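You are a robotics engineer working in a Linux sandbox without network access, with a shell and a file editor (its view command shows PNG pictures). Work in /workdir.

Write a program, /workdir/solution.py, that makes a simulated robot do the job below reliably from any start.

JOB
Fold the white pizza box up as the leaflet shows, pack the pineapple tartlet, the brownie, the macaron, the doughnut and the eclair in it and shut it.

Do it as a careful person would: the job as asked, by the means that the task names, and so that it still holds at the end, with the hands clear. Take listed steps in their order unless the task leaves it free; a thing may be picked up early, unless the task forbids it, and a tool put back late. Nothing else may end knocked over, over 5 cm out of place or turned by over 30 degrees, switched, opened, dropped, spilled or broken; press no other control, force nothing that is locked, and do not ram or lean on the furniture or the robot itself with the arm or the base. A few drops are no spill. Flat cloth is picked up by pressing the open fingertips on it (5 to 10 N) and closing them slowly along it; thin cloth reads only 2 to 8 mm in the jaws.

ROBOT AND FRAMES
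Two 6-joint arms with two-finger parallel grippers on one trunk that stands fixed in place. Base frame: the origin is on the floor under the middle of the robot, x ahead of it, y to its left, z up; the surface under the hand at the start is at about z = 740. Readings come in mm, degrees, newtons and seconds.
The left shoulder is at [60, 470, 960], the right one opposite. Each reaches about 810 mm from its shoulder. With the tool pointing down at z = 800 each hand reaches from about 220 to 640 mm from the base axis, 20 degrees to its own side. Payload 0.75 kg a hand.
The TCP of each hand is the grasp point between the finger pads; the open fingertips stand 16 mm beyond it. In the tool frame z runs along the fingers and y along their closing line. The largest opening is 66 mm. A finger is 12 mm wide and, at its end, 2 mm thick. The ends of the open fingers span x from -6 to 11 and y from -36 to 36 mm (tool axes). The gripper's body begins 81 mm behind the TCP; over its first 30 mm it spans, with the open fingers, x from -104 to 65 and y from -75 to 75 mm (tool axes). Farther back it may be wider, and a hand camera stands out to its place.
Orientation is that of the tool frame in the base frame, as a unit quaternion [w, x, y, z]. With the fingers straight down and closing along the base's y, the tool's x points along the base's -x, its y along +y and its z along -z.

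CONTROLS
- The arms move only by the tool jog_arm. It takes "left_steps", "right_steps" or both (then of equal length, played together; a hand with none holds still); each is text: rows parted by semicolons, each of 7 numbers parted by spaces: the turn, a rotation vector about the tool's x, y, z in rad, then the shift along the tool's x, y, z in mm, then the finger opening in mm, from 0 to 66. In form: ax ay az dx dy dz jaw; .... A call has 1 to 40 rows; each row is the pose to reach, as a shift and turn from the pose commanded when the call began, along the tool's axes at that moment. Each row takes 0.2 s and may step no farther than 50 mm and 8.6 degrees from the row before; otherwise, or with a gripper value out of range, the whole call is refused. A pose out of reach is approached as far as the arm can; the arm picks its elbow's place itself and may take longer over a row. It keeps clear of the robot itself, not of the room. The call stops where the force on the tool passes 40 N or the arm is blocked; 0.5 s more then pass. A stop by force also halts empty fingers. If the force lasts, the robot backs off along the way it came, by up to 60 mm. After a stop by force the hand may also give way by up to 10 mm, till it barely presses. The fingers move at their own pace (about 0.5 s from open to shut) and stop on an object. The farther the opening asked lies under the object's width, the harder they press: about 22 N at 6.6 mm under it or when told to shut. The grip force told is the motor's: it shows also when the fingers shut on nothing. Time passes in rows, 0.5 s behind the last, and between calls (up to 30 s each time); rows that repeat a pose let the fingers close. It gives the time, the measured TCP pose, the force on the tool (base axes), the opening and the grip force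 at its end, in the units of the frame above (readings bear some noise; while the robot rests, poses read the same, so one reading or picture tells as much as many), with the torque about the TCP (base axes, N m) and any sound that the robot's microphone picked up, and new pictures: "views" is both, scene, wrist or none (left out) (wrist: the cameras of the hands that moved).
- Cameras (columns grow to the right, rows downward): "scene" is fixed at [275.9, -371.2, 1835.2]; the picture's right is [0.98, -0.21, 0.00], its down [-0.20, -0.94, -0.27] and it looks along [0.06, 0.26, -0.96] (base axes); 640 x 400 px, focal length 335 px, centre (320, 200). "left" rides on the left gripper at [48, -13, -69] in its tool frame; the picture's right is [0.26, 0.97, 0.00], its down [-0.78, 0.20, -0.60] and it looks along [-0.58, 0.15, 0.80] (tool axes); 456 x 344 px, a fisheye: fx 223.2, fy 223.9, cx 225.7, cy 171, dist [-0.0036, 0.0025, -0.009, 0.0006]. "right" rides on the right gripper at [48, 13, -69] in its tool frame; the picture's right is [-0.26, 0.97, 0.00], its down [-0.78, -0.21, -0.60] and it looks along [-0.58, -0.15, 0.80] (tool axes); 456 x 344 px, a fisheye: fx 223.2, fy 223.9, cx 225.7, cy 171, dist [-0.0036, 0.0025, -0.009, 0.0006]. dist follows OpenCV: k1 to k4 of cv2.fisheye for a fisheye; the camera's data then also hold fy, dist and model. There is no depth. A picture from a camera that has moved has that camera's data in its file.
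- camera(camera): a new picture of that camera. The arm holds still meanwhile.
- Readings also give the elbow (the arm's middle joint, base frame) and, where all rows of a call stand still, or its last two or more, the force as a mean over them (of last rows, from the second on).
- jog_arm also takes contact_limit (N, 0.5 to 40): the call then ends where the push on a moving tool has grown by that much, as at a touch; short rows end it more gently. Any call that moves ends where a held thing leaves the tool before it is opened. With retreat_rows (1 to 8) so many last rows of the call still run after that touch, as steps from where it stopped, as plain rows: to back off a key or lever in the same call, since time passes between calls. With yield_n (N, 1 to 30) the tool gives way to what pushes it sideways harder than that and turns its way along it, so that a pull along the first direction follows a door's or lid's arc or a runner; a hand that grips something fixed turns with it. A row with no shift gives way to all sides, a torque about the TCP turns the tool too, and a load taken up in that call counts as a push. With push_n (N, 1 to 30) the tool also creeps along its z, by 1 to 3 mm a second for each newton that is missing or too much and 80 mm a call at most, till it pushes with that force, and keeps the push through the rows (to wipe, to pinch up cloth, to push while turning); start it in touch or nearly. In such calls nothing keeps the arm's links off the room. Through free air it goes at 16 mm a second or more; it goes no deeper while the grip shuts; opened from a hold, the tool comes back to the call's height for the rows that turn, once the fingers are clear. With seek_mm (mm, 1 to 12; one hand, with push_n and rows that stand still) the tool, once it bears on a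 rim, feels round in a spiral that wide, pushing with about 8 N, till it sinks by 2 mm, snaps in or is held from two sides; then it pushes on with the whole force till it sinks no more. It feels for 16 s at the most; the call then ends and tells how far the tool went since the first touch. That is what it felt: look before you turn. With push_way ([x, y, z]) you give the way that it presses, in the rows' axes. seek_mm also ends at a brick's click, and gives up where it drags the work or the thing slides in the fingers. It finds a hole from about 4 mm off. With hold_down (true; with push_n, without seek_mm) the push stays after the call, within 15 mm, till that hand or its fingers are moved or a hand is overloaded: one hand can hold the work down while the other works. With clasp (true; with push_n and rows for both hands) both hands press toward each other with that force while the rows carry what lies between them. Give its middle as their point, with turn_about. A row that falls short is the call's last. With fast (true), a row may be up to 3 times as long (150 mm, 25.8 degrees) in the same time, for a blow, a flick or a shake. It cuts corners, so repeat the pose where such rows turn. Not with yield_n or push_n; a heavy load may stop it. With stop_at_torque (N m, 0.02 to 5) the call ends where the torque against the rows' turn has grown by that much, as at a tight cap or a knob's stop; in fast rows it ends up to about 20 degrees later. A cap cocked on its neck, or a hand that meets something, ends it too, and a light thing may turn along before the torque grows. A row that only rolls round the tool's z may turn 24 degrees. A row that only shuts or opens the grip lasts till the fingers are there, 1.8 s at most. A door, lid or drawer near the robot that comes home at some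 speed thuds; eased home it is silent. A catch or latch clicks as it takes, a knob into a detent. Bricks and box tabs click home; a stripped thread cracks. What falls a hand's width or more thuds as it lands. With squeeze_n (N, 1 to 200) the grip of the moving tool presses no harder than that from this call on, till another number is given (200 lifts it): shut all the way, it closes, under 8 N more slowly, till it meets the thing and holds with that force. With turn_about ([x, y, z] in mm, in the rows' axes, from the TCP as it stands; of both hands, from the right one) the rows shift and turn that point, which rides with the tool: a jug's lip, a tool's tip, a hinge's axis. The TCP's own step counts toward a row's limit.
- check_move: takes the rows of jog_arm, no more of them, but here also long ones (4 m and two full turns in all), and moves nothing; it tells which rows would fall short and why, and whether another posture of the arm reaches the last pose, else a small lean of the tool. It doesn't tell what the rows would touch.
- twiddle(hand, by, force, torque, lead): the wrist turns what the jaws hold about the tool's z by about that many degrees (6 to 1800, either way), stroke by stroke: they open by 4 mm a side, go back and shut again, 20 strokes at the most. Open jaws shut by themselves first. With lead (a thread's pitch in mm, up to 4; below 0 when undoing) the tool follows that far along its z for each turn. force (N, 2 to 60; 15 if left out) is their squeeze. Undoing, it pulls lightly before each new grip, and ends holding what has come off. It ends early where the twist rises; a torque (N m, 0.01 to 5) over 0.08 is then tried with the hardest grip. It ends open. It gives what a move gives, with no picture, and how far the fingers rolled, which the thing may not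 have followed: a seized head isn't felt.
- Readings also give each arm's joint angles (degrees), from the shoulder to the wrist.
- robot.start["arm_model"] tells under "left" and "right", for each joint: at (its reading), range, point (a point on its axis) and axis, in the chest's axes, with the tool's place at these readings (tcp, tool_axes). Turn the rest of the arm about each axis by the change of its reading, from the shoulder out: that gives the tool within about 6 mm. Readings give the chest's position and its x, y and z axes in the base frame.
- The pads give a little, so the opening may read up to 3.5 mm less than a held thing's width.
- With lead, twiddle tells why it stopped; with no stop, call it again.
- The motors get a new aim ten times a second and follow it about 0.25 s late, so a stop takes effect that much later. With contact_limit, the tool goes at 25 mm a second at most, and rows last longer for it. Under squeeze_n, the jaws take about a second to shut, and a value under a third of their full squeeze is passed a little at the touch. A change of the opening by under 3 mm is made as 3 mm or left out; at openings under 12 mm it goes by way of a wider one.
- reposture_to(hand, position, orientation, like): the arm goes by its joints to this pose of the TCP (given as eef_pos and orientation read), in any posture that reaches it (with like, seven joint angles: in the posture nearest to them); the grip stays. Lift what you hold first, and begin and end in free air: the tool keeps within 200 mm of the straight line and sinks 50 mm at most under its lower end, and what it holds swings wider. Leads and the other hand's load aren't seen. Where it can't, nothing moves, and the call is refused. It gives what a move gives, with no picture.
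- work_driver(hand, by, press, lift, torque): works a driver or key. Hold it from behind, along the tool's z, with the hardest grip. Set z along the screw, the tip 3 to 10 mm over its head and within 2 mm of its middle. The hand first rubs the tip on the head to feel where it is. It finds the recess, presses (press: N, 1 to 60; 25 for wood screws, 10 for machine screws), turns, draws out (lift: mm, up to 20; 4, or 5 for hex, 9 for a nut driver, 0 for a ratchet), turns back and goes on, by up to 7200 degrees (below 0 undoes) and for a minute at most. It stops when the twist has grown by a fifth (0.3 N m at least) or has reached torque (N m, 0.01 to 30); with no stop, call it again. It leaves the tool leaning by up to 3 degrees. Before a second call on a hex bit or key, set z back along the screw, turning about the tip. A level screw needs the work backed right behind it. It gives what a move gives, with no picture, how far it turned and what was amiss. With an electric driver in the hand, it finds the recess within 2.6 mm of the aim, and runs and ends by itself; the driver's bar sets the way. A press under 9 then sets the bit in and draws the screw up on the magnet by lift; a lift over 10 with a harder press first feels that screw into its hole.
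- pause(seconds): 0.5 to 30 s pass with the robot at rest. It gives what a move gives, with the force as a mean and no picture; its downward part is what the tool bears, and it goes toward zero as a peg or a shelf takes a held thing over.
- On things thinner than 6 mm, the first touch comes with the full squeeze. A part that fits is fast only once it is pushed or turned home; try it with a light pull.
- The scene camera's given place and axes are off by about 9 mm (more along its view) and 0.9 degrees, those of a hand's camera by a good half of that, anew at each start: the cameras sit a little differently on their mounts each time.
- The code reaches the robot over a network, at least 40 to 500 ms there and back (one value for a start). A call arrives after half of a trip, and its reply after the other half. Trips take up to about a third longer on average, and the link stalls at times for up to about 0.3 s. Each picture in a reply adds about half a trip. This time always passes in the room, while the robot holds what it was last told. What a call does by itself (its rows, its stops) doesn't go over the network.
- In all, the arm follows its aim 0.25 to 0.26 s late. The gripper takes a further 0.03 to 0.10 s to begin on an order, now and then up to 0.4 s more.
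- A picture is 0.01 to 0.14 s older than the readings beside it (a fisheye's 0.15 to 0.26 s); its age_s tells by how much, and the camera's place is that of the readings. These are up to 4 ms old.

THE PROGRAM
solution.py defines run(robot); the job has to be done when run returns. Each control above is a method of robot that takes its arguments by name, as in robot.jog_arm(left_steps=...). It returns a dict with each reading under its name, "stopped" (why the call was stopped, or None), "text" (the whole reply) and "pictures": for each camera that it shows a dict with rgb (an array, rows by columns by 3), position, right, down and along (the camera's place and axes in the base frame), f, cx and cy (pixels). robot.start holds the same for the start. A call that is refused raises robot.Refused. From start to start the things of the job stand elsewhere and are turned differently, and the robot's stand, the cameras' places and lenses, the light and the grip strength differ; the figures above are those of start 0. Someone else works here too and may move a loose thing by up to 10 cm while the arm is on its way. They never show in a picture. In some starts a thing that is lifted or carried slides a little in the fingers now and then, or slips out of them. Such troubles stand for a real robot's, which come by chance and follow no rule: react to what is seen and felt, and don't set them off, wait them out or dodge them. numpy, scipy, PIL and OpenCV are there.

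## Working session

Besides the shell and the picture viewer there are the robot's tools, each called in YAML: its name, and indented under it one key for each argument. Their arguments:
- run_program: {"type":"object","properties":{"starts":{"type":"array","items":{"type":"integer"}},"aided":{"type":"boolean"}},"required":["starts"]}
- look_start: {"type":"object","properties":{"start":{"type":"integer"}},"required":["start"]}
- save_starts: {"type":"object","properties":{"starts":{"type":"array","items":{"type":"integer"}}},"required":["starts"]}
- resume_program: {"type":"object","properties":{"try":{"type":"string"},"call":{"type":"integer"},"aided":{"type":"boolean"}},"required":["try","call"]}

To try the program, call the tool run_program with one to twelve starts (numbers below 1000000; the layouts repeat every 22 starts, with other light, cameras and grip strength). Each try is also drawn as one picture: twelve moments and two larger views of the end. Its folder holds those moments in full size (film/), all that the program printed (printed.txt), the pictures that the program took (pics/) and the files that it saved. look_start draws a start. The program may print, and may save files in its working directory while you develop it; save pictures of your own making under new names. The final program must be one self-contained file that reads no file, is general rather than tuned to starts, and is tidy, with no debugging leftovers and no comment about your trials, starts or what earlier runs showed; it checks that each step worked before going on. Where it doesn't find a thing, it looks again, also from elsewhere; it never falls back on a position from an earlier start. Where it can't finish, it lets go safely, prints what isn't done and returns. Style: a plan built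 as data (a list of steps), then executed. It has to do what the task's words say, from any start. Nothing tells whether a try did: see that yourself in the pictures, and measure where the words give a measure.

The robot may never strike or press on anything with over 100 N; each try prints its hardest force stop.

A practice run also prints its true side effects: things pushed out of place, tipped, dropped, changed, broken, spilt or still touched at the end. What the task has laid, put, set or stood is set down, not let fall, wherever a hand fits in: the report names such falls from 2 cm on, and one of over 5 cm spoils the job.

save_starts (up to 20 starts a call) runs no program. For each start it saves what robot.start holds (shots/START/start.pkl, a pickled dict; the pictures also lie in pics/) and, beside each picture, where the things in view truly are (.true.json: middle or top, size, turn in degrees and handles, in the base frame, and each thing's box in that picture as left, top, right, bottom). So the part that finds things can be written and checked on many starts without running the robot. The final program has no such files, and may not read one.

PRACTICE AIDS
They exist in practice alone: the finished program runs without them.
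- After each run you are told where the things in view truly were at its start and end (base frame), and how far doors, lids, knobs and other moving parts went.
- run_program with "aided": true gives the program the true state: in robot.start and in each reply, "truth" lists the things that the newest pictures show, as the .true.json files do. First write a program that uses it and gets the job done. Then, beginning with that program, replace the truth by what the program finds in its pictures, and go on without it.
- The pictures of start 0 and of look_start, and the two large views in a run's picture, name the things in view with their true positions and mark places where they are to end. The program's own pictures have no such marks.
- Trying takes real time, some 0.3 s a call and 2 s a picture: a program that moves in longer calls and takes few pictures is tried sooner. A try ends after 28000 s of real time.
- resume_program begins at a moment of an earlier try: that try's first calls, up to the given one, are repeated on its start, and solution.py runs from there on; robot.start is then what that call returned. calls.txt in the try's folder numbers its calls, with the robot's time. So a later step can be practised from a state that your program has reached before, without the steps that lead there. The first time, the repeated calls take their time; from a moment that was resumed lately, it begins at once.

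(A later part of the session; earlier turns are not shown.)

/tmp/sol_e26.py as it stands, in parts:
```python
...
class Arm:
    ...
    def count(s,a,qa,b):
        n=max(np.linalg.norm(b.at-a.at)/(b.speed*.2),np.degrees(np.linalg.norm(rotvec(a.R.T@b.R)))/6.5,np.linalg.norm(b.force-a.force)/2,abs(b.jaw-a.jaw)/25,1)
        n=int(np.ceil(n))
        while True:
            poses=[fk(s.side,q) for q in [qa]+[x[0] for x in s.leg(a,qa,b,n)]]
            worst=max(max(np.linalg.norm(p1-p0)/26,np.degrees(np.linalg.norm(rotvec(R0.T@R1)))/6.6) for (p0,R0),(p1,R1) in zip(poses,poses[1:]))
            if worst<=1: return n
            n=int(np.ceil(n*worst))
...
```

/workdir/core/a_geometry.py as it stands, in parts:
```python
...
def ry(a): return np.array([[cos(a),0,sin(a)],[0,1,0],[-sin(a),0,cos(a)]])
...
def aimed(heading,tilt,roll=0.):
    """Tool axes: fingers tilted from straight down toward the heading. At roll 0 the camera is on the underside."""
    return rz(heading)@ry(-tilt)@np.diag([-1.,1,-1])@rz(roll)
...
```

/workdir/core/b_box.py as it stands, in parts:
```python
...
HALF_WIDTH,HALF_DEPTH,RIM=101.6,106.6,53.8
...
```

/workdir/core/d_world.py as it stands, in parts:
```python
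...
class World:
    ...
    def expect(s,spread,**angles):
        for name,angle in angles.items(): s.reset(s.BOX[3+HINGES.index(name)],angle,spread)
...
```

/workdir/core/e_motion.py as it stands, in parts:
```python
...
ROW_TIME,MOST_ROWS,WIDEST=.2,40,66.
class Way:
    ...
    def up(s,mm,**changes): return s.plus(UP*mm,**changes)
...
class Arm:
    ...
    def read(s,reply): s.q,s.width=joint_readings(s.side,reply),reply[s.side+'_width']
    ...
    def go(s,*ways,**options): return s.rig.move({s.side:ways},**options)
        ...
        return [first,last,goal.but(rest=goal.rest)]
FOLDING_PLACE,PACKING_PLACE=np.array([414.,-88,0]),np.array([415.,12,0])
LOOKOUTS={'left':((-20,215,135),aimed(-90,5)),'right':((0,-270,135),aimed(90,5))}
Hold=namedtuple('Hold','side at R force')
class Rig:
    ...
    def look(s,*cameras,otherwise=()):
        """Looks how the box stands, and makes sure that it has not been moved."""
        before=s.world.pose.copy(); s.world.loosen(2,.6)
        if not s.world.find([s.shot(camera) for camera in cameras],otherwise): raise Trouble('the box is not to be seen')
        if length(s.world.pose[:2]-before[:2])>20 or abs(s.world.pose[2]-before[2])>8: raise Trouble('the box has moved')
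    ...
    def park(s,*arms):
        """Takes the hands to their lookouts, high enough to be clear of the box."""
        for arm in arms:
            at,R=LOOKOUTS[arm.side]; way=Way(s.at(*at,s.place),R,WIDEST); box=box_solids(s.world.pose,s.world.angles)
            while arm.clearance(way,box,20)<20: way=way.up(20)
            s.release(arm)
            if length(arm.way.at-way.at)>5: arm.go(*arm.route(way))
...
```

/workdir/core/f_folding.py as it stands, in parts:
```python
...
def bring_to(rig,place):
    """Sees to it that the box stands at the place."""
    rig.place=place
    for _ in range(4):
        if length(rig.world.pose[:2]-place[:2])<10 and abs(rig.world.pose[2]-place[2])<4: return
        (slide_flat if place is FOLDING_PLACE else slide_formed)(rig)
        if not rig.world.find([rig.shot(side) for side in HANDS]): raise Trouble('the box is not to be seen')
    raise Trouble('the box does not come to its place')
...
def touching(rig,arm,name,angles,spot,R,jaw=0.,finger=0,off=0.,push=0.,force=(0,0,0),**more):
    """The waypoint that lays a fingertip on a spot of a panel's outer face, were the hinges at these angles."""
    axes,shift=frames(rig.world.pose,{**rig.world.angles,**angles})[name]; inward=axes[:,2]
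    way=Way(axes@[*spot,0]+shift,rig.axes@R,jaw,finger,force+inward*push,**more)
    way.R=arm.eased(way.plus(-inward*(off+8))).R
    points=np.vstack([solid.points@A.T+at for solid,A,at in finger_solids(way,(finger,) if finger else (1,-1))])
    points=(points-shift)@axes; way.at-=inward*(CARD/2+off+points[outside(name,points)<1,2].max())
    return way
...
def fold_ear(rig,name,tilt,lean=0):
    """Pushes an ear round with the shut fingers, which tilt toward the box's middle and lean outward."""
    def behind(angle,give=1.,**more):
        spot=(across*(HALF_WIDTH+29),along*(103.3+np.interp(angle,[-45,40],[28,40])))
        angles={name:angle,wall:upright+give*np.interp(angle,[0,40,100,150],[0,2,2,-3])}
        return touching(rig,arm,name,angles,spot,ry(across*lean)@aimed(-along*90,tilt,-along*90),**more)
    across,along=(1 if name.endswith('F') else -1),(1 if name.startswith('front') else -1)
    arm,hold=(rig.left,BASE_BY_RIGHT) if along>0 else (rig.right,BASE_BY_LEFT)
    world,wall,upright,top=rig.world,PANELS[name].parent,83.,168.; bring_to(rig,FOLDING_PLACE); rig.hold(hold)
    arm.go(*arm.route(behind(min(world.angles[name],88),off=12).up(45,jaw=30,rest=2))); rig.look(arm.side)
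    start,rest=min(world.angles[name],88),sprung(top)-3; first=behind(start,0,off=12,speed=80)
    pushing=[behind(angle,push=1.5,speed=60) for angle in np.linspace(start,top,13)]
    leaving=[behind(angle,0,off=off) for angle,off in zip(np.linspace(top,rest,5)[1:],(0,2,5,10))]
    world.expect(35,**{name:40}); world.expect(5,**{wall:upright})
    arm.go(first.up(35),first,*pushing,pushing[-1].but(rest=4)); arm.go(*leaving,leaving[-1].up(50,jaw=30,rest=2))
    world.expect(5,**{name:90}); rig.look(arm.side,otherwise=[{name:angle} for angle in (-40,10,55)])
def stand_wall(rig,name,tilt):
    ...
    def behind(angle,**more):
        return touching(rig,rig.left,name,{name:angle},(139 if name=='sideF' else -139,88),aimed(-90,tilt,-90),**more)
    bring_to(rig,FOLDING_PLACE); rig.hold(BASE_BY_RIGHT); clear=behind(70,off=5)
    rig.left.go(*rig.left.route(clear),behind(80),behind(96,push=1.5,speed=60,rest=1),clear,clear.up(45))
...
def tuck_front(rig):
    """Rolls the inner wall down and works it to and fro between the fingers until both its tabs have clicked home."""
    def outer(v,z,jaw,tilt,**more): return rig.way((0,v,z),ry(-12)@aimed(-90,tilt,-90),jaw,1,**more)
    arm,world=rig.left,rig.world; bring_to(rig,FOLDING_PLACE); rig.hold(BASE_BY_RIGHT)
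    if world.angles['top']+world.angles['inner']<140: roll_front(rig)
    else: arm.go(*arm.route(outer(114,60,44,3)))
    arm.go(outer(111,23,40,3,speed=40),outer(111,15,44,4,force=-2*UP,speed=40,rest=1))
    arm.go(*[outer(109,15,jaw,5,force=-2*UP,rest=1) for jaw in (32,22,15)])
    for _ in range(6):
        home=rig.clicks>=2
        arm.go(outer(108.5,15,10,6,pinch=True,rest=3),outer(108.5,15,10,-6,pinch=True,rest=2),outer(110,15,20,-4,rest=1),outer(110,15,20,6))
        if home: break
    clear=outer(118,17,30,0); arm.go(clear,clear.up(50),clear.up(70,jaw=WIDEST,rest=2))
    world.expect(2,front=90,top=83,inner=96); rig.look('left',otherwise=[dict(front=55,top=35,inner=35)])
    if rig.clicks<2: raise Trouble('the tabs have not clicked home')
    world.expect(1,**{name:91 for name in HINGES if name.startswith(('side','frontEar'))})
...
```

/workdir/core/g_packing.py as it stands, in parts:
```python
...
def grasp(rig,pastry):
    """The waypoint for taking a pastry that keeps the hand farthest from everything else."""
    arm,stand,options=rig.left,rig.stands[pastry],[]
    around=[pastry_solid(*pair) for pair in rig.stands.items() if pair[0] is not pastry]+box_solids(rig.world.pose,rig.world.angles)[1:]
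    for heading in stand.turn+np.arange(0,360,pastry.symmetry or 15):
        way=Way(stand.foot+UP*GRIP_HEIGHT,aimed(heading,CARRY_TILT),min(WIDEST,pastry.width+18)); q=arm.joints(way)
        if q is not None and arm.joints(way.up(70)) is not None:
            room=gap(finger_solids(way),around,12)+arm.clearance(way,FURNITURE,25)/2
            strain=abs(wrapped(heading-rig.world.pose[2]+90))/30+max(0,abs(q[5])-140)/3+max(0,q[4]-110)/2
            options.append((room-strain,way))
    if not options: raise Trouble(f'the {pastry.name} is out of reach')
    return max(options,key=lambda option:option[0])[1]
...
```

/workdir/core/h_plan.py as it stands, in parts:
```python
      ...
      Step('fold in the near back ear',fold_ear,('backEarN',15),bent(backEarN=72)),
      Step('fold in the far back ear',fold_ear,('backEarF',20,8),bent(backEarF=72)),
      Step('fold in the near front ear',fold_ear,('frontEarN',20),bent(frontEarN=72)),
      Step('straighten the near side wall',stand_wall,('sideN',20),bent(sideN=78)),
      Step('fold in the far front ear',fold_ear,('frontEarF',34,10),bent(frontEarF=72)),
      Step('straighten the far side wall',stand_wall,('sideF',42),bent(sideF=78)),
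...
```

```bash
cd /workdir && cat > ed.py <<'E'
def sub(p,*pairs):
    p=p if '/' in p or p.endswith('.py') else __import__('glob').glob(f'/workdir/core/{p}_*.py')[0]; t=open(p).read()
    for a,b in pairs:
        assert t.count(a)>=1,a; t=t.replace(a,b)
    open(p,'w').write(t)
def between(p,first,last,new):
    p=p if '/' in p or p.endswith('.py') else __import__('glob').glob(f'/workdir/core/{p}_*.py')[0]; t=open(p).read(); a=t.index(first); b=t.index(last,a) if last else len(t)
    open(p,'w').write(t[:a]+new+t[b:])
E
python - <<'E'
from ed import *
sub('f',("which tilt toward the box's middle and lean outward.","which tilt along the wall while the hand leans in over it."),
("spot=(across*(HALF_WIDTH+29),","spot=(across*(HALF_WIDTH+np.interp(angle,[-40,20],[37,29])),"),
("        return touching(rig,arm,name,angles,spot,ry(across*lean)@aimed(-along*90,tilt,-along*90),**more)","        R=ry(-across*(lean+np.interp(angle,[-45,10],[13,0])))@aimed(-along*90,tilt,-along*90)\n        return touching(rig,arm,name,angles,spot,R,**more)"),
("-place[:2])<10","-place[:2])<9"))
sub('h',("('backEarF',20,8)","('backEarF',20,-8)"),("('frontEarF',34,10)","('frontEarF',32,6)"))
sub('e',("[414.,-88,0]","[412.,-88,0]"),("'left':((-20,215,135)","'left':((-20,215,135)"))
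E
for s in "[8,0,0]" "[-8,0,0]" "[0,8,3]" "[0,-8,-3]"; do echo $s; python dry.py 10 8 "shift=$s" | grep -v "camera/inner\|^[a-z]\|/lid\|/lip"; done
```

```text
[8,0,0]
   19 stroke 87 | hands-15 6 rail/mount 14/15
   20 stroke 88 | hands-15 5 rail/mount 4/18
   49 hold 176 | right body 7 camera/backEarN 6/17
   57 stand_wall 150 | left leaflet -4 mount 12/15
   75 park 169 | hands-15 1 rail/rail 2/19
The box is folded, packed and shut.
10 time 645 calls 176 pics 76 cpu 7
[-8,0,0]
   19 stroke 87 | hands-15 6 rail/mount 14/15
   20 stroke 88 | hands-15 5 rail/mount 4/18
   27 stroke 84 | right platform-18 2 finger- 11/12
   28 stroke 85 | right platform-18 5 finger- 0/6
   31 stroke 84 | right platform-18 2 finger- 11/12
   32 stroke 85 | right platform-18 5 finger- 0/6
   35 push_over 106 | right platform-18 6 rail 4/24
   49 hold 176 | right body 7 camera/backEarN 6/17
   57 stand_wall 150 | left leaflet 4 mount 6/15
   75 park 169 | hands-15 1 rail/rail 2/19
The box is folded, packed and shut.
10 time 645 calls 176 pics 76 cpu 7
[0,8,3]
   19 stroke 87 | hands-15 6 rail/mount 14/15
   20 stroke 88 | hands-15 5 rail/mount 4/18
   49 hold 176 | right body 7 camera/backEarN 6/17
   57 stand_wall 150 | left leaflet 6 mount 12/15
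   75 park 169 | hands-15 1 rail/rail 2/18
   137 pack 41 | hands-15 7 mount/mount 7/8
   138 pack 33 | hands-15 7 mount/mount 0/22
The box is folded, packed and shut.
10 time 644 calls 176 pics 76 cpu 7
[0,-8,-3]
   19 stroke 87 | hands-15 6 rail/mount 14/15
   20 stroke 88 | hands-15 5 rail/mount 4/18
   27 stroke 84 | right platform-18 4 finger- 11/12
   28 stroke 85 | right platform-18 7 finger- 0/6
   31 stroke 84 | right platform-18 4 finger- 11/12
   32 stroke 85 | right platform-18 8 rail 0/6
   49 hold 176 | right body 7 camera/backEarN 6/17
   57 stand_wall 150 | left leaflet 1 mount 6/16
   75 park 169 | hands-15 1 rail/rail 2/19
   84 stroke 84 | right platform-18 6 rail 11/12
   88 stroke 84 | right platform-18 6 rail 11/12
The box is folded, packed and shut.
10 time 646 calls 176 pics 76 cpu 7
```

```bash
cd /workdir && python - <<'E'
from ed import *
sub('f',("        return touching(rig,rig.left,name,{name:angle},(139 if name=='sideF' else -139,88),aimed(-90,tilt,-90),**more)\n    bring_to","        return touching(rig,rig.left,name,{name:angle},(across*140,88),ry(-across*9)@aimed(-90,tilt,-90),**more)\n    across=1 if name.endswith('F') else -1; bring_to"),
("arm.go(clear,clear.up(50),clear.up(70,jaw=WIDEST,rest=2))\n    world.expect(2,front=90,top=83,inner=96); rig.look(","arm.go(clear,clear.up(55))\n    world.expect(2,front=90,top=83,inner=96); rig.park(arm); rig.look("))
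sub('e',("(0,-270,135)","(0,-280,135)"))
E
for i in $(seq 0 21); do python dry.py $i 6 only=slide_flat only=pack only=find_box | grep -v "^The box" & if (( i % 2 )); then wait; fi; done 2>&1 | cut -c1-200
```

```text
1 time 654 calls 177 pics 76 cpu 4
0 time 649 calls 177 pics 76 cpu 4
2 time 651 calls 177 pics 76 cpu 4
3 time 652 calls 177 pics 76 cpu 4
4 time 652 calls 177 pics 76 cpu 5
   141 pack 35 | left platform-18 -4 rail 2/5
   142 pack 35 | left platform-18 -4 rail 0/7
   143 pack 39 | left platform-18 4 rail 0/26
5 time 650 calls 177 pics 76 cpu 5
6 time 648 calls 177 pics 76 cpu 5
7 time 650 calls 177 pics 76 cpu 5
9 time 653 calls 177 pics 76 cpu 5
8 time 649 calls 177 pics 76 cpu 5
10 time 650 calls 177 pics 76 cpu 5
11 time 649 calls 177 pics 76 cpu 5
12 time 650 calls 177 pics 76 cpu 5
13 time 650 calls 177 pics 76 cpu 5
15 time 649 calls 177 pics 76 cpu 5
14 time 649 calls 177 pics 76 cpu 5
16 time 651 calls 177 pics 76 cpu 5
17 time 651 calls 177 pics 76 cpu 5
19 time 652 calls 177 pics 76 cpu 5
18 time 647 calls 177 pics 76 cpu 5
20 time 650 calls 177 pics 76 cpu 5
21 time 652 calls 177 pics 76 cpu 5
```

```bash
cd /workdir && sed -i 's#arm.clearance(way,FURNITURE,25)/2#arm.clearance(way,FURNITURE,24)#' core/g_packing.py && python dry.py 5 6 only=pack && python build.py fix+p fails=3
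```

```text
The box is folded, packed and shut.
5 time 649 calls 177 pics 76 cpu 5
1693 lines; long: []
```

run_program:
  starts: [0,5,8,9,10,19]
  aided: true

```text
start 0: the program ran to its end; ended at 382 s after 166 calls; force stops 2, the hardest at 48 N; side effects: none; picture: runs/060_start0/film.png
truly, at the start (base frame, mm): white pizza box middle [472.0, -190.0, 741.0], turned 179.0 degrees; pineapple tartlet middle [375.0, 373.0, 756.0], turned 167.0 degrees; white pizza box inside top [472.0, -192.0, 743.0], turned 179.0 degrees; brownie middle [474.0, 351.0, 755.0], turned 179.0 degrees; macaron middle [351.0, 295.0, 756.0], turned 167.0 degrees; doughnut middle [342.0, 216.0, 754.0], turned 167.0 degrees; eclair middle [446.0, 231.0, 755.0], turned 175.0 degrees; white pizza box right front ear middle [348.0, -55.0, 741.0], turned to -0.0 degrees (shut 90.0, open 0.0); baking tray middle [406.0, 286.0, 746.0], turned 167.0 degrees; white pizza box right side middle [345.0, -188.0, 741.0], turned to 0.0 degrees (shut 90.0, open 0.0); white pizza box front wall middle [475.0, -58.0, 741.0], turned to -0.0 degrees (shut 90.0, open 0.0); white pizza box wall top middle [476.0, -29.0, 741.0], turned to -0.0 degrees (shut 90.0, open 0.0); white pizza box inner wall middle [476.0, -1.0, 741.0], turned to 0.0 degrees (shut 90.0, open 0.0); white pizza box right back ear middle [343.0, -319.0, 741.0], turned to 0.0 degrees (shut 90.0, open 0.0); white pizza box left front ear middle [602.0, -60.0, 741.0], turned to -0.0 degrees (shut 90.0, open 0.0); white pizza box back wall middle [470.0, -322.0, 741.0], turned to -0.0 degrees (shut 90.0, open 0.0)
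truly, at the end (base frame, mm): white pizza box middle [445.0, -73.0, 742.0], turned -175.0 degrees; pineapple tartlet middle [374.0, 375.0, 756.0], turned 169.0 degrees; white pizza box inside top [446.0, -75.0, 743.0], turned -175.0 degrees; brownie middle [474.0, 355.0, 755.0], turned -179.0 degrees; macaron middle [353.0, 297.0, 756.0], turned 169.0 degrees; doughnut middle [345.0, 218.0, 754.0], turned 169.0 degrees; eclair middle [448.0, 235.0, 755.0], turned 177.0 degrees; white pizza box inner wall middle [430.0, 116.0, 743.0], turned to -0.0 degrees (shut 90.0, open 0.0); white pizza box wall top middle [432.0, 87.0, 742.0], turned to 0.6 degrees (shut 90.0, open 0.0); white pizza box right lid wing middle [350.0, -345.0, 742.0], turned to 0.2 degrees (shut 90.0, open 0.0); white pizza box right front ear middle [317.0, 43.0, 768.0], turned to -39.0 degrees (shut 90.0, open 0.0); white pizza box lid middle [466.0, -332.0, 741.0], turned to 0.0 degrees (shut 90.0, open 0.0); white pizza box front wall middle [435.0, 59.0, 742.0], turned to 0.8 degrees (shut 90.0, open 0.0); white pizza box lid flap middle [476.0, -454.0, 742.0], turned to 0.3 degrees (shut 90.0, open 0.0); white pizza box right back ear middle [359.0, -212.0, 767.0], turned to 4.6 degrees (shut 90.0, open 0.0); white pizza box left front ear middle [557.0, 62.0, 765.0], turned to -40.0 degrees (shut 90.0, open 0.0)
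truly, parts that move: white pizza box right front ear turns from 90 (shut) to 0 (open) degrees: -0 at the start, -75.4 to -0 on the way, -39 at the end; white pizza box right side turns from 90 (shut) to 0 (open) degrees: 0 at the start, 0 to 160.2 on the way, 93.8 at the end; white pizza box front wall turns from 90 (shut) to 0 (open) degrees: -0 at the start, -0.1 to 2.5 on the way, 0.8 at the end; white pizza box wall top turns from 90 (shut) to 0 (open) degrees: -0 at the start, -0 to 0.6 on the way, 0.6 at the end; white pizza box inner wall turns from 90 (shut) to 0 (open) degrees: 0 at the start, 0 to 0 on the way, -0 at the end; white pizza box right back ear turns from 90 (shut) to 0 (open) degrees: 0 at the start, -75.3 to 28.2 on the way, 4.6 at the end; white pizza box left front ear turns from 90 (shut) to 0 (open) degrees: -0 at the start, -78.2 to -0 on the way, -40 at the end; white pizza box back wall turns from 90 (shut) to 0 (open) degrees: -0 at the start, -8.5 to 0.1 on the way, -0 at the end
#106 Trouble with "fold in the near back ear": stopped in row 27 (right hand): the force on the tool passed its limit at 40 N (the readings are from after 
#133 Trouble with "fold in the near back ear": the box has moved
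#158 Trouble with "fold in the near back ear": stopped in row 24 (left hand): the force on the tool passed its limit at 48 N (the readings are from after t
end t380 cpu10 3 steps

start 5: the program ran to its end; ended at 381 s after 159 calls; force stops 3, the hardest at 40 N; side effects: none; picture: runs/060_start5/film.png
truly, at the start (base frame, mm): white pizza box middle [423.0, -127.0, 741.0], turned 156.0 degrees; pineapple tartlet middle [267.0, 257.0, 756.0], turned -90.0 degrees; white pizza box inside top [422.0, -129.0, 743.0], turned 156.0 degrees; brownie middle [267.0, 359.0, 755.0], turned -78.0 degrees; macaron middle [348.0, 251.0, 756.0], turned -90.0 degrees; doughnut middle [427.0, 259.0, 754.0], turned -90.0 degrees; eclair middle [390.0, 357.0, 755.0], turned -82.0 degrees; white pizza box right front ear middle [361.0, 46.0, 741.0], turned to -0.0 degrees (shut 90.0, open 0.0); white pizza box right side middle [307.0, -75.0, 741.0], turned to 0.0 degrees (shut 90.0, open 0.0); white pizza box front wall middle [477.0, -6.0, 741.0], turned to -0.0 degrees (shut 90.0, open 0.0); white pizza box wall top middle [489.0, 20.0, 741.0], turned to -0.0 degrees (shut 90.0, open 0.0); baking tray middle [345.0, 307.0, 746.0], turned -90.0 degrees; white pizza box right back ear middle [253.0, -195.0, 741.0], turned to 0.0 degrees (shut 90.0, open 0.0); white pizza box inner wall middle [501.0, 46.0, 741.0], turned to 0.0 degrees (shut 90.0, open 0.0); white pizza box back wall middle [369.0, -248.0, 741.0], turned to -0.0 degrees (shut 90.0, open 0.0); white pizza box left front ear middle [593.0, -58.0, 741.0], turned to -0.0 degrees (shut 90.0, open 0.0)
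truly, at the end (base frame, mm): white pizza box middle [438.0, -75.0, 742.0], turned -171.0 degrees; pineapple tartlet middle [267.0, 257.0, 756.0], turned -90.0 degrees; white pizza box inside top [438.0, -77.0, 743.0], turned -171.0 degrees; brownie middle [267.0, 359.0, 755.0], turned -78.0 degrees; macaron middle [348.0, 251.0, 756.0], turned -90.0 degrees; doughnut middle [427.0, 259.0, 754.0], turned -90.0 degrees; eclair middle [390.0, 357.0, 755.0], turned -82.0 degrees; white pizza box inner wall middle [408.0, 112.0, 743.0], turned to -0.0 degrees (shut 90.0, open 0.0); white pizza box right lid wing middle [362.0, -353.0, 742.0], turned to 0.2 degrees (shut 90.0, open 0.0); white pizza box wall top middle [413.0, 84.0, 742.0], turned to 0.5 degrees (shut 90.0, open 0.0); white pizza box front wall middle [417.0, 56.0, 742.0], turned to 0.8 degrees (shut 90.0, open 0.0); white pizza box lid middle [478.0, -331.0, 741.0], turned to 0.2 degrees (shut 90.0, open 0.0); white pizza box right front ear middle [301.0, 31.0, 768.0], turned to -38.4 degrees (shut 90.0, open 0.0); white pizza box lid flap middle [497.0, -452.0, 742.0], turned to 0.4 degrees (shut 90.0, open 0.0); white pizza box right back ear middle [362.0, -220.0, 767.0], turned to 4.6 degrees (shut 90.0, open 0.0); white pizza box left front ear middle [536.0, 70.0, 766.0], turned to -34.6 degrees (shut 90.0, open 0.0)
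truly, parts that move: white pizza box right front ear turns from 90 (shut) to 0 (open) degrees: -0 at the start, -74.6 to 0.1 on the way, -38.4 at the end; white pizza box right side turns from 90 (shut) to 0 (open) degrees: 0 at the start, 0 to 159.9 on the way, 93.6 at the end; white pizza box front wall turns from 90 (shut) to 0 (open) degrees: -0 at the start, -0.1 to 0.8 on the way, 0.8 at the end; white pizza box wall top turns from 90 (shut) to 0 (open) degrees: -0 at the start, -0 to 0.5 on the way, 0.5 at the end; white pizza box right back ear turns from 90 (shut) to 0 (open) degrees: 0 at the start, -74.6 to 11.4 on the way, 4.6 at the end; white pizza box inner wall turns from 90 (shut) to 0 (open) degrees: 0 at the start, 0 to 0 on the way, -0 at the end; white pizza box back wall turns from 90 (shut) to 0 (open) degrees: -0 at the start, -1 to 0.2 on the way, -0.2 at the end; white pizza box left front ear turns from 90 (shut) to 0 (open) degrees: -0 at the start, -73.3 to -0 on the way, -34.6 at the end
#101 Trouble with "fold in the near back ear": stopped in row 27 (right hand): the force on the tool passed its limit at 40 N (the readings are from after 
#126 Trouble with "fold in the near back ear": stopped in row 20 (right hand): the force on the tool passed its limit at 40 N (the readings are from after 
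#151 Trouble with "fold in the near back ear": stopped in row 20 (right hand): the force on the tool passed its limit at 40 N (the readings are from after 
end t380 cpu11 3 steps

start 8: the program ran to its end; ended at 354 s after 151 calls; force stops 3, the hardest at 40 N; side effects: none; picture: runs/060_start8/film.png
truly, at the start (base frame, mm): white pizza box middle [409.0, -105.0, 741.0], turned 142.0 degrees; pineapple tartlet middle [312.0, 332.0, 756.0], turned -138.0 degrees; white pizza box inside top [408.0, -106.0, 743.0], turned 142.0 degrees; brownie middle [387.0, 401.0, 755.0], turned -126.0 degrees; macaron middle [362.0, 268.0, 756.0], turned -138.0 degrees; doughnut middle [421.0, 215.0, 754.0], turned -138.0 degrees; eclair middle [469.0, 309.0, 755.0], turned -130.0 degrees; baking tray middle [401.0, 308.0, 746.0], turned -138.0 degrees; white pizza box right side middle [309.0, -26.0, 741.0], turned to 0.0 degrees (shut 90.0, open 0.0); white pizza box right back ear middle [228.0, -129.0, 741.0], turned to 0.0 degrees (shut 90.0, open 0.0); white pizza box right front ear middle [392.0, 78.0, 741.0], turned to 0.0 degrees (shut 90.0, open 0.0); white pizza box back wall middle [327.0, -208.0, 741.0], turned to -0.0 degrees (shut 90.0, open 0.0); white pizza box front wall middle [491.0, -1.0, 741.0], turned to -0.0 degrees (shut 90.0, open 0.0); white pizza box wall top middle [509.0, 22.0, 741.0], turned to -0.0 degrees (shut 90.0, open 0.0); white pizza box right lid wing middle [154.0, -238.0, 741.0], turned to 0.0 degrees (shut 90.0, open 0.0); white pizza box inner wall middle [527.0, 44.0, 741.0], turned to 0.0 degrees (shut 90.0, open 0.0)
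truly, at the end (base frame, mm): white pizza box middle [425.0, -80.0, 742.0], turned -176.0 degrees; pineapple tartlet middle [312.0, 332.0, 756.0], turned -138.0 degrees; white pizza box inside top [425.0, -81.0, 743.0], turned -176.0 degrees; brownie middle [387.0, 401.0, 755.0], turned -126.0 degrees; macaron middle [362.0, 268.0, 756.0], turned -138.0 degrees; doughnut middle [421.0, 215.0, 754.0], turned -138.0 degrees; eclair middle [469.0, 309.0, 755.0], turned -130.0 degrees; white pizza box inner wall middle [410.0, 109.0, 743.0], turned to -0.0 degrees (shut 90.0, open 0.0); white pizza box wall top middle [413.0, 81.0, 742.0], turned to 0.6 degrees (shut 90.0, open 0.0); white pizza box lid middle [445.0, -338.0, 741.0], turned to 0.1 degrees (shut 90.0, open 0.0); white pizza box front wall middle [415.0, 52.0, 742.0], turned to 0.7 degrees (shut 90.0, open 0.0); white pizza box right lid wing middle [328.0, -351.0, 742.0], turned to 0.2 degrees (shut 90.0, open 0.0); white pizza box right front ear middle [299.0, 38.0, 768.0], turned to -34.3 degrees (shut 90.0, open 0.0); white pizza box lid flap middle [455.0, -460.0, 742.0], turned to 0.3 degrees (shut 90.0, open 0.0); white pizza box left front ear middle [535.0, 57.0, 766.0], turned to -33.9 degrees (shut 90.0, open 0.0); white pizza box right back ear middle [346.0, -216.0, 767.0], turned to 22.9 degrees (shut 90.0, open 0.0)
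truly, parts that move: white pizza box right side turns from 90 (shut) to 0 (open) degrees: 0 at the start, 0 to 158.3 on the way, 92.6 at the end; white pizza box right back ear turns from 90 (shut) to 0 (open) degrees: 0 at the start, -69.2 to 52.1 on the way, 22.9 at the end; white pizza box right front ear turns from 90 (shut) to 0 (open) degrees: 0 at the start, -69.3 to 0 on the way, -34.3 at the end; white pizza box back wall turns from 90 (shut) to 0 (open) degrees: -0 at the start, -0.8 to 0.1 on the way, -0.1 at the end; white pizza box front wall turns from 90 (shut) to 0 (open) degrees: -0 at the start, -0.1 to 0.9 on the way, 0.7 at the end; white pizza box wall top turns from 90 (shut) to 0 (open) degrees: -0 at the start, -0 to 0.6 on the way, 0.6 at the end; white pizza box right lid wing turns from 90 (shut) to 0 (open) degrees: 0 at the start, 0 to 0.2 on the way, 0.2 at the end; white pizza box inner wall turns from 90 (shut) to 0 (open) degrees: 0 at the start, 0 to 0 on the way, -0 at the end
#93 Trouble with "fold in the near back ear": stopped in row 27 (right hand): the force on the tool passed its limit at 40 N (the readings are from after 
#118 Trouble with "fold in the near back ear": stopped in row 21 (right hand): the force on the tool passed its limit at 40 N (the readings are from after 
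#143 Trouble with "fold in the near back ear": stopped in row 18 (right hand): the force on the tool passed its limit at 40 N (the readings are from after 
end t353 cpu10 3 steps

start 9: the program ran to its end; ended at 273 s after 127 calls; force stops 3, the hardest at 40 N; side effects: none; picture: runs/060_start9/film.png
truly, at the start (base frame, mm): white pizza box middle [496.0, -24.0, 741.0], turned -173.0 degrees; pineapple tartlet middle [490.0, 360.0, 756.0], turned 89.0 degrees; white pizza box inside top [496.0, -26.0, 743.0], turned -173.0 degrees; brownie middle [489.0, 258.0, 755.0], turned 101.0 degrees; macaron middle [409.0, 367.0, 756.0], turned 89.0 degrees; doughnut middle [330.0, 359.0, 754.0], turned 89.0 degrees; eclair middle [366.0, 261.0, 755.0], turned 97.0 degrees; white pizza box right side middle [370.0, -41.0, 741.0], turned to 0.0 degrees (shut 90.0, open 0.0); baking tray middle [411.0, 311.0, 746.0], turned 89.0 degrees; white pizza box right front ear middle [353.0, 91.0, 741.0], turned to -0.0 degrees (shut 90.0, open 0.0); white pizza box right back ear middle [387.0, -171.0, 741.0], turned to 0.0 degrees (shut 90.0, open 0.0); white pizza box front wall middle [479.0, 107.0, 741.0], turned to -0.0 degrees (shut 90.0, open 0.0); white pizza box inner wall middle [472.0, 164.0, 741.0], turned to 0.0 degrees (shut 90.0, open 0.0); white pizza box wall top middle [475.0, 135.0, 741.0], turned to -0.0 degrees (shut 90.0, open 0.0); white pizza box back wall middle [513.0, -156.0, 741.0], turned to -0.0 degrees (shut 90.0, open 0.0); white pizza box right lid wing middle [414.0, -300.0, 741.0], turned to 0.0 degrees (shut 90.0, open 0.0)
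truly, at the end (base frame, mm): white pizza box middle [453.0, -75.0, 741.0], turned -172.0 degrees; pineapple tartlet middle [490.0, 360.0, 756.0], turned 89.0 degrees; white pizza box inside top [453.0, -76.0, 743.0], turned -172.0 degrees; brownie middle [489.0, 258.0, 755.0], turned 101.0 degrees; macaron middle [409.0, 367.0, 756.0], turned 89.0 degrees; doughnut middle [330.0, 359.0, 754.0], turned 89.0 degrees; eclair middle [366.0, 261.0, 755.0], turned 97.0 degrees; white pizza box inner wall middle [428.0, 113.0, 743.0], turned to -0.0 degrees (shut 90.0, open 0.0); white pizza box right lid wing middle [371.0, -350.0, 742.0], turned to 0.2 degrees (shut 90.0, open 0.0); white pizza box wall top middle [432.0, 85.0, 742.0], turned to 0.3 degrees (shut 90.0, open 0.0); white pizza box lid middle [487.0, -332.0, 741.0], turned to -0.0 degrees (shut 90.0, open 0.0); white pizza box front wall middle [436.0, 57.0, 742.0], turned to 0.7 degrees (shut 90.0, open 0.0); white pizza box right front ear middle [320.0, 36.0, 768.0], turned to -36.7 degrees (shut 90.0, open 0.0); white pizza box lid flap middle [503.0, -453.0, 742.0], turned to 0.4 degrees (shut 90.0, open 0.0); white pizza box right back ear middle [373.0, -218.0, 767.0], turned to 4.4 degrees (shut 90.0, open 0.0); white pizza box left front ear middle [548.0, 72.0, 764.0], turned to -3.2 degrees (shut 90.0, open 0.0)
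truly, parts that move: white pizza box right side turns from 90 (shut) to 0 (open) degrees: 0 at the start, 0 to 158.7 on the way, 92.8 at the end; white pizza box right front ear turns from 90 (shut) to 0 (open) degrees: -0 at the start, -70.7 to -0 on the way, -36.7 at the end; white pizza box right back ear turns from 90 (shut) to 0 (open) degrees: 0 at the start, -70.6 to 7.1 on the way, 4.4 at the end; white pizza box front wall turns from 90 (shut) to 0 (open) degrees: -0 at the start, -0.1 to 0.7 on the way, 0.7 at the end; white pizza box inner wall turns from 90 (shut) to 0 (open) degrees: 0 at the start, 0 to 0 on the way, -0 at the end; white pizza box wall top turns from 90 (shut) to 0 (open) degrees: -0 at the start, -0 to 0.4 on the way, 0.3 at the end; white pizza box back wall turns from 90 (shut) to 0 (open) degrees: -0 at the start, -0.6 to 0.2 on the way, -0 at the end; white pizza box right lid wing turns from 90 (shut) to 0 (open) degrees: 0 at the start, 0 to 0.2 on the way, 0.2 at the end
#42 Trouble with "fold up the far side wall": stopped in row 3 (left hand): the force on the tool passed its limit at 40 N (the readings are from after th
#77 Trouble with "fold up the near side wall": stopped in row 7 (right hand): the force on the tool passed its limit at 40 N (the readings are from after 
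#119 Trouble with "fold in the near back ear": stopped in row 25 (right hand): the force on the tool passed its limit at 40 N (the readings are from after 
end t273 cpu7 3 steps

start 10: the program ran to its end; ended at 323 s after 152 calls; force stops 3, the hardest at 40 N; side effects: none; picture: runs/060_start10/film.png
truly, at the start (base frame, mm): white pizza box middle [426.0, -47.0, 741.0], turned 176.0 degrees; pineapple tartlet middle [353.0, 271.0, 756.0], turned -76.0 degrees; white pizza box inside top [426.0, -49.0, 743.0], turned 176.0 degrees; brownie middle [329.0, 370.0, 755.0], turned -64.0 degrees; macaron middle [433.0, 284.0, 756.0], turned -76.0 degrees; doughnut middle [508.0, 310.0, 754.0], turned -76.0 degrees; eclair middle [449.0, 397.0, 755.0], turned -68.0 degrees; white pizza box right side middle [299.0, -37.0, 741.0], turned to 0.0 degrees (shut 90.0, open 0.0); white pizza box right front ear middle [310.0, 95.0, 741.0], turned to -0.0 degrees (shut 90.0, open 0.0); white pizza box front wall middle [436.0, 85.0, 741.0], turned to -0.0 degrees (shut 90.0, open 0.0); white pizza box wall top middle [439.0, 113.0, 741.0], turned to -0.0 degrees (shut 90.0, open 0.0); white pizza box right back ear middle [289.0, -169.0, 741.0], turned to 0.0 degrees (shut 90.0, open 0.0); white pizza box inner wall middle [441.0, 142.0, 741.0], turned to 0.0 degrees (shut 90.0, open 0.0); baking tray middle [417.0, 338.0, 746.0], turned -76.0 degrees; white pizza box back wall middle [416.0, -179.0, 741.0], turned to -0.0 degrees (shut 90.0, open 0.0); white pizza box left side middle [553.0, -57.0, 741.0], turned to 0.0 degrees (shut 90.0, open 0.0)
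truly, at the end (base frame, mm): white pizza box middle [441.0, -73.0, 742.0], turned -172.0 degrees; pineapple tartlet middle [353.0, 271.0, 756.0], turned -76.0 degrees; white pizza box inside top [441.0, -75.0, 743.0], turned -172.0 degrees; brownie middle [329.0, 370.0, 755.0], turned -64.0 degrees; macaron middle [433.0, 284.0, 756.0], turned -76.0 degrees; doughnut middle [508.0, 310.0, 754.0], turned -76.0 degrees; eclair middle [449.0, 397.0, 755.0], turned -68.0 degrees; white pizza box inner wall middle [415.0, 115.0, 743.0], turned to -0.0 degrees (shut 90.0, open 0.0); white pizza box right lid wing middle [360.0, -350.0, 742.0], turned to 0.2 degrees (shut 90.0, open 0.0); white pizza box wall top middle [419.0, 86.0, 742.0], turned to 0.6 degrees (shut 90.0, open 0.0); white pizza box lid middle [476.0, -330.0, 741.0], turned to 0.0 degrees (shut 90.0, open 0.0); white pizza box front wall middle [422.0, 58.0, 742.0], turned to 0.8 degrees (shut 90.0, open 0.0); white pizza box right front ear middle [307.0, 36.0, 768.0], turned to -37.1 degrees (shut 90.0, open 0.0); white pizza box lid flap middle [493.0, -451.0, 742.0], turned to 0.4 degrees (shut 90.0, open 0.0); white pizza box right back ear middle [362.0, -217.0, 767.0], turned to 4.6 degrees (shut 90.0, open 0.0); white pizza box left front ear middle [542.0, 70.0, 765.0], turned to -33.8 degrees (shut 90.0, open 0.0)
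truly, parts that move: white pizza box right side turns from 90 (shut) to 0 (open) degrees: 0 at the start, 0 to 159.4 on the way, 93.5 at the end; white pizza box right front ear turns from 90 (shut) to 0 (open) degrees: -0 at the start, -72.8 to -0 on the way, -37.1 at the end; white pizza box front wall turns from 90 (shut) to 0 (open) degrees: -0 at the start, -0.1 to 0.9 on the way, 0.8 at the end; white pizza box wall top turns from 90 (shut) to 0 (open) degrees: -0 at the start, -0 to 0.6 on the way, 0.6 at the end; white pizza box right back ear turns from 90 (shut) to 0 (open) degrees: 0 at the start, -72.8 to 7 on the way, 4.6 at the end; white pizza box inner wall turns from 90 (shut) to 0 (open) degrees: 0 at the start, 0 to 0 on the way, -0 at the end; white pizza box back wall turns from 90 (shut) to 0 (open) degrees: -0 at the start, -0.8 to 0.1 on the way, -0 at the end; white pizza box left side turns from 90 (shut) to 0 (open) degrees: 0 at the start, 0 to 159 on the way, 84.8 at the end
#85 Trouble with "fold in the near back ear": stopped in row 26 (right hand): the force on the tool passed its limit at 40 N (the readings are from after 
#119 Trouble with "fold in the near back ear": stopped in row 20 (right hand): the force on the tool passed its limit at 40 N (the readings are from after 
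#144 Trouble with "fold in the near back ear": stopped in row 21 (right hand): the force on the tool passed its limit at 40 N (the readings are from after 
end t322 cpu10 3 steps

start 19: the program ran to its end; ended at 326 s after 159 calls; force stops 3, the hardest at 40 N; side effects: none; picture: runs/060_start19/film.png
truly, at the start (base frame, mm): white pizza box middle [438.0, -189.0, 741.0], turned -164.0 degrees; pineapple tartlet middle [501.0, 322.0, 756.0], turned 84.0 degrees; white pizza box inside top [439.0, -190.0, 743.0], turned -164.0 degrees; brownie middle [491.0, 220.0, 755.0], turned 96.0 degrees; macaron middle [421.0, 336.0, 756.0], turned 84.0 degrees; doughnut middle [342.0, 335.0, 754.0], turned 84.0 degrees; eclair middle [369.0, 234.0, 755.0], turned 92.0 degrees; baking tray middle [418.0, 280.0, 746.0], turned 84.0 degrees; white pizza box right front ear middle [279.0, -98.0, 741.0], turned to -0.0 degrees (shut 90.0, open 0.0); white pizza box inner wall middle [385.0, -7.0, 741.0], turned to 0.0 degrees (shut 90.0, open 0.0); white pizza box wall top middle [393.0, -34.0, 741.0], turned to -0.0 degrees (shut 90.0, open 0.0); white pizza box front wall middle [401.0, -62.0, 741.0], turned to -0.0 degrees (shut 90.0, open 0.0); white pizza box right side middle [316.0, -225.0, 741.0], turned to 0.0 degrees (shut 90.0, open 0.0); white pizza box left front ear middle [523.0, -26.0, 741.0], turned to -0.0 degrees (shut 90.0, open 0.0); leaflet middle [752.0, 117.0, 873.0], turned -94.0 degrees; white pizza box left side middle [560.0, -153.0, 741.0], turned to 0.0 degrees (shut 90.0, open 0.0)
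truly, at the end (base frame, mm): white pizza box middle [446.0, -77.0, 742.0], turned -171.0 degrees; pineapple tartlet middle [501.0, 322.0, 756.0], turned 84.0 degrees; white pizza box inside top [446.0, -79.0, 743.0], turned -171.0 degrees; brownie middle [491.0, 220.0, 755.0], turned 96.0 degrees; macaron middle [421.0, 336.0, 756.0], turned 84.0 degrees; doughnut middle [342.0, 335.0, 754.0], turned 84.0 degrees; eclair middle [369.0, 234.0, 755.0], turned 92.0 degrees; white pizza box inner wall middle [415.0, 110.0, 743.0], turned to -0.0 degrees (shut 90.0, open 0.0); white pizza box wall top middle [420.0, 82.0, 742.0], turned to 0.6 degrees (shut 90.0, open 0.0); white pizza box right lid wing middle [373.0, -356.0, 742.0], turned to 0.2 degrees (shut 90.0, open 0.0); white pizza box front wall middle [424.0, 53.0, 742.0], turned to 0.6 degrees (shut 90.0, open 0.0); white pizza box lid middle [488.0, -333.0, 741.0], turned to 0.3 degrees (shut 90.0, open 0.0); white pizza box right front ear middle [309.0, 29.0, 768.0], turned to -35.7 degrees (shut 90.0, open 0.0); white pizza box lid flap middle [508.0, -454.0, 742.0], turned to 0.3 degrees (shut 90.0, open 0.0); white pizza box right back ear middle [371.0, -223.0, 767.0], turned to 5.6 degrees (shut 90.0, open 0.0); white pizza box left front ear middle [543.0, 68.0, 766.0], turned to -34.4 degrees (shut 90.0, open 0.0)
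truly, parts that move: white pizza box right front ear turns from 90 (shut) to 0 (open) degrees: -0 at the start, -72 to -0 on the way, -35.7 at the end; white pizza box inner wall turns from 90 (shut) to 0 (open) degrees: 0 at the start, 0 to 0 on the way, -0 at the end; white pizza box wall top turns from 90 (shut) to 0 (open) degrees: -0 at the start, -0 to 0.6 on the way, 0.6 at the end; white pizza box front wall turns from 90 (shut) to 0 (open) degrees: -0 at the start, -0.1 to 0.9 on the way, 0.6 at the end; white pizza box right side turns from 90 (shut) to 0 (open) degrees: 0 at the start, 0 to 159.1 on the way, 92.3 at the end; white pizza box left front ear turns from 90 (shut) to 0 (open) degrees: -0 at the start, -73.5 to -0 on the way, -34.4 at the end; white pizza box left side turns from 90 (shut) to 0 (open) degrees: 0 at the start, 0 to 159.6 on the way, 86 at the end; white pizza box right back ear turns from 90 (shut) to 0 (open) degrees: 0 at the start, -72 to 18.9 on the way, 5.6 at the end
#101 Trouble with "fold in the near back ear": stopped in row 27 (right hand): the force on the tool passed its limit at 40 N (the readings are from after 
#126 Trouble with "fold in the near back ear": stopped in row 20 (right hand): the force on the tool passed its limit at 40 N (the readings are from after 
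#151 Trouble with "fold in the near back ear": stopped in row 19 (right hand): the force on the tool passed its limit at 40 N (the readings are from after 
end t325 cpu12 3 steps
```

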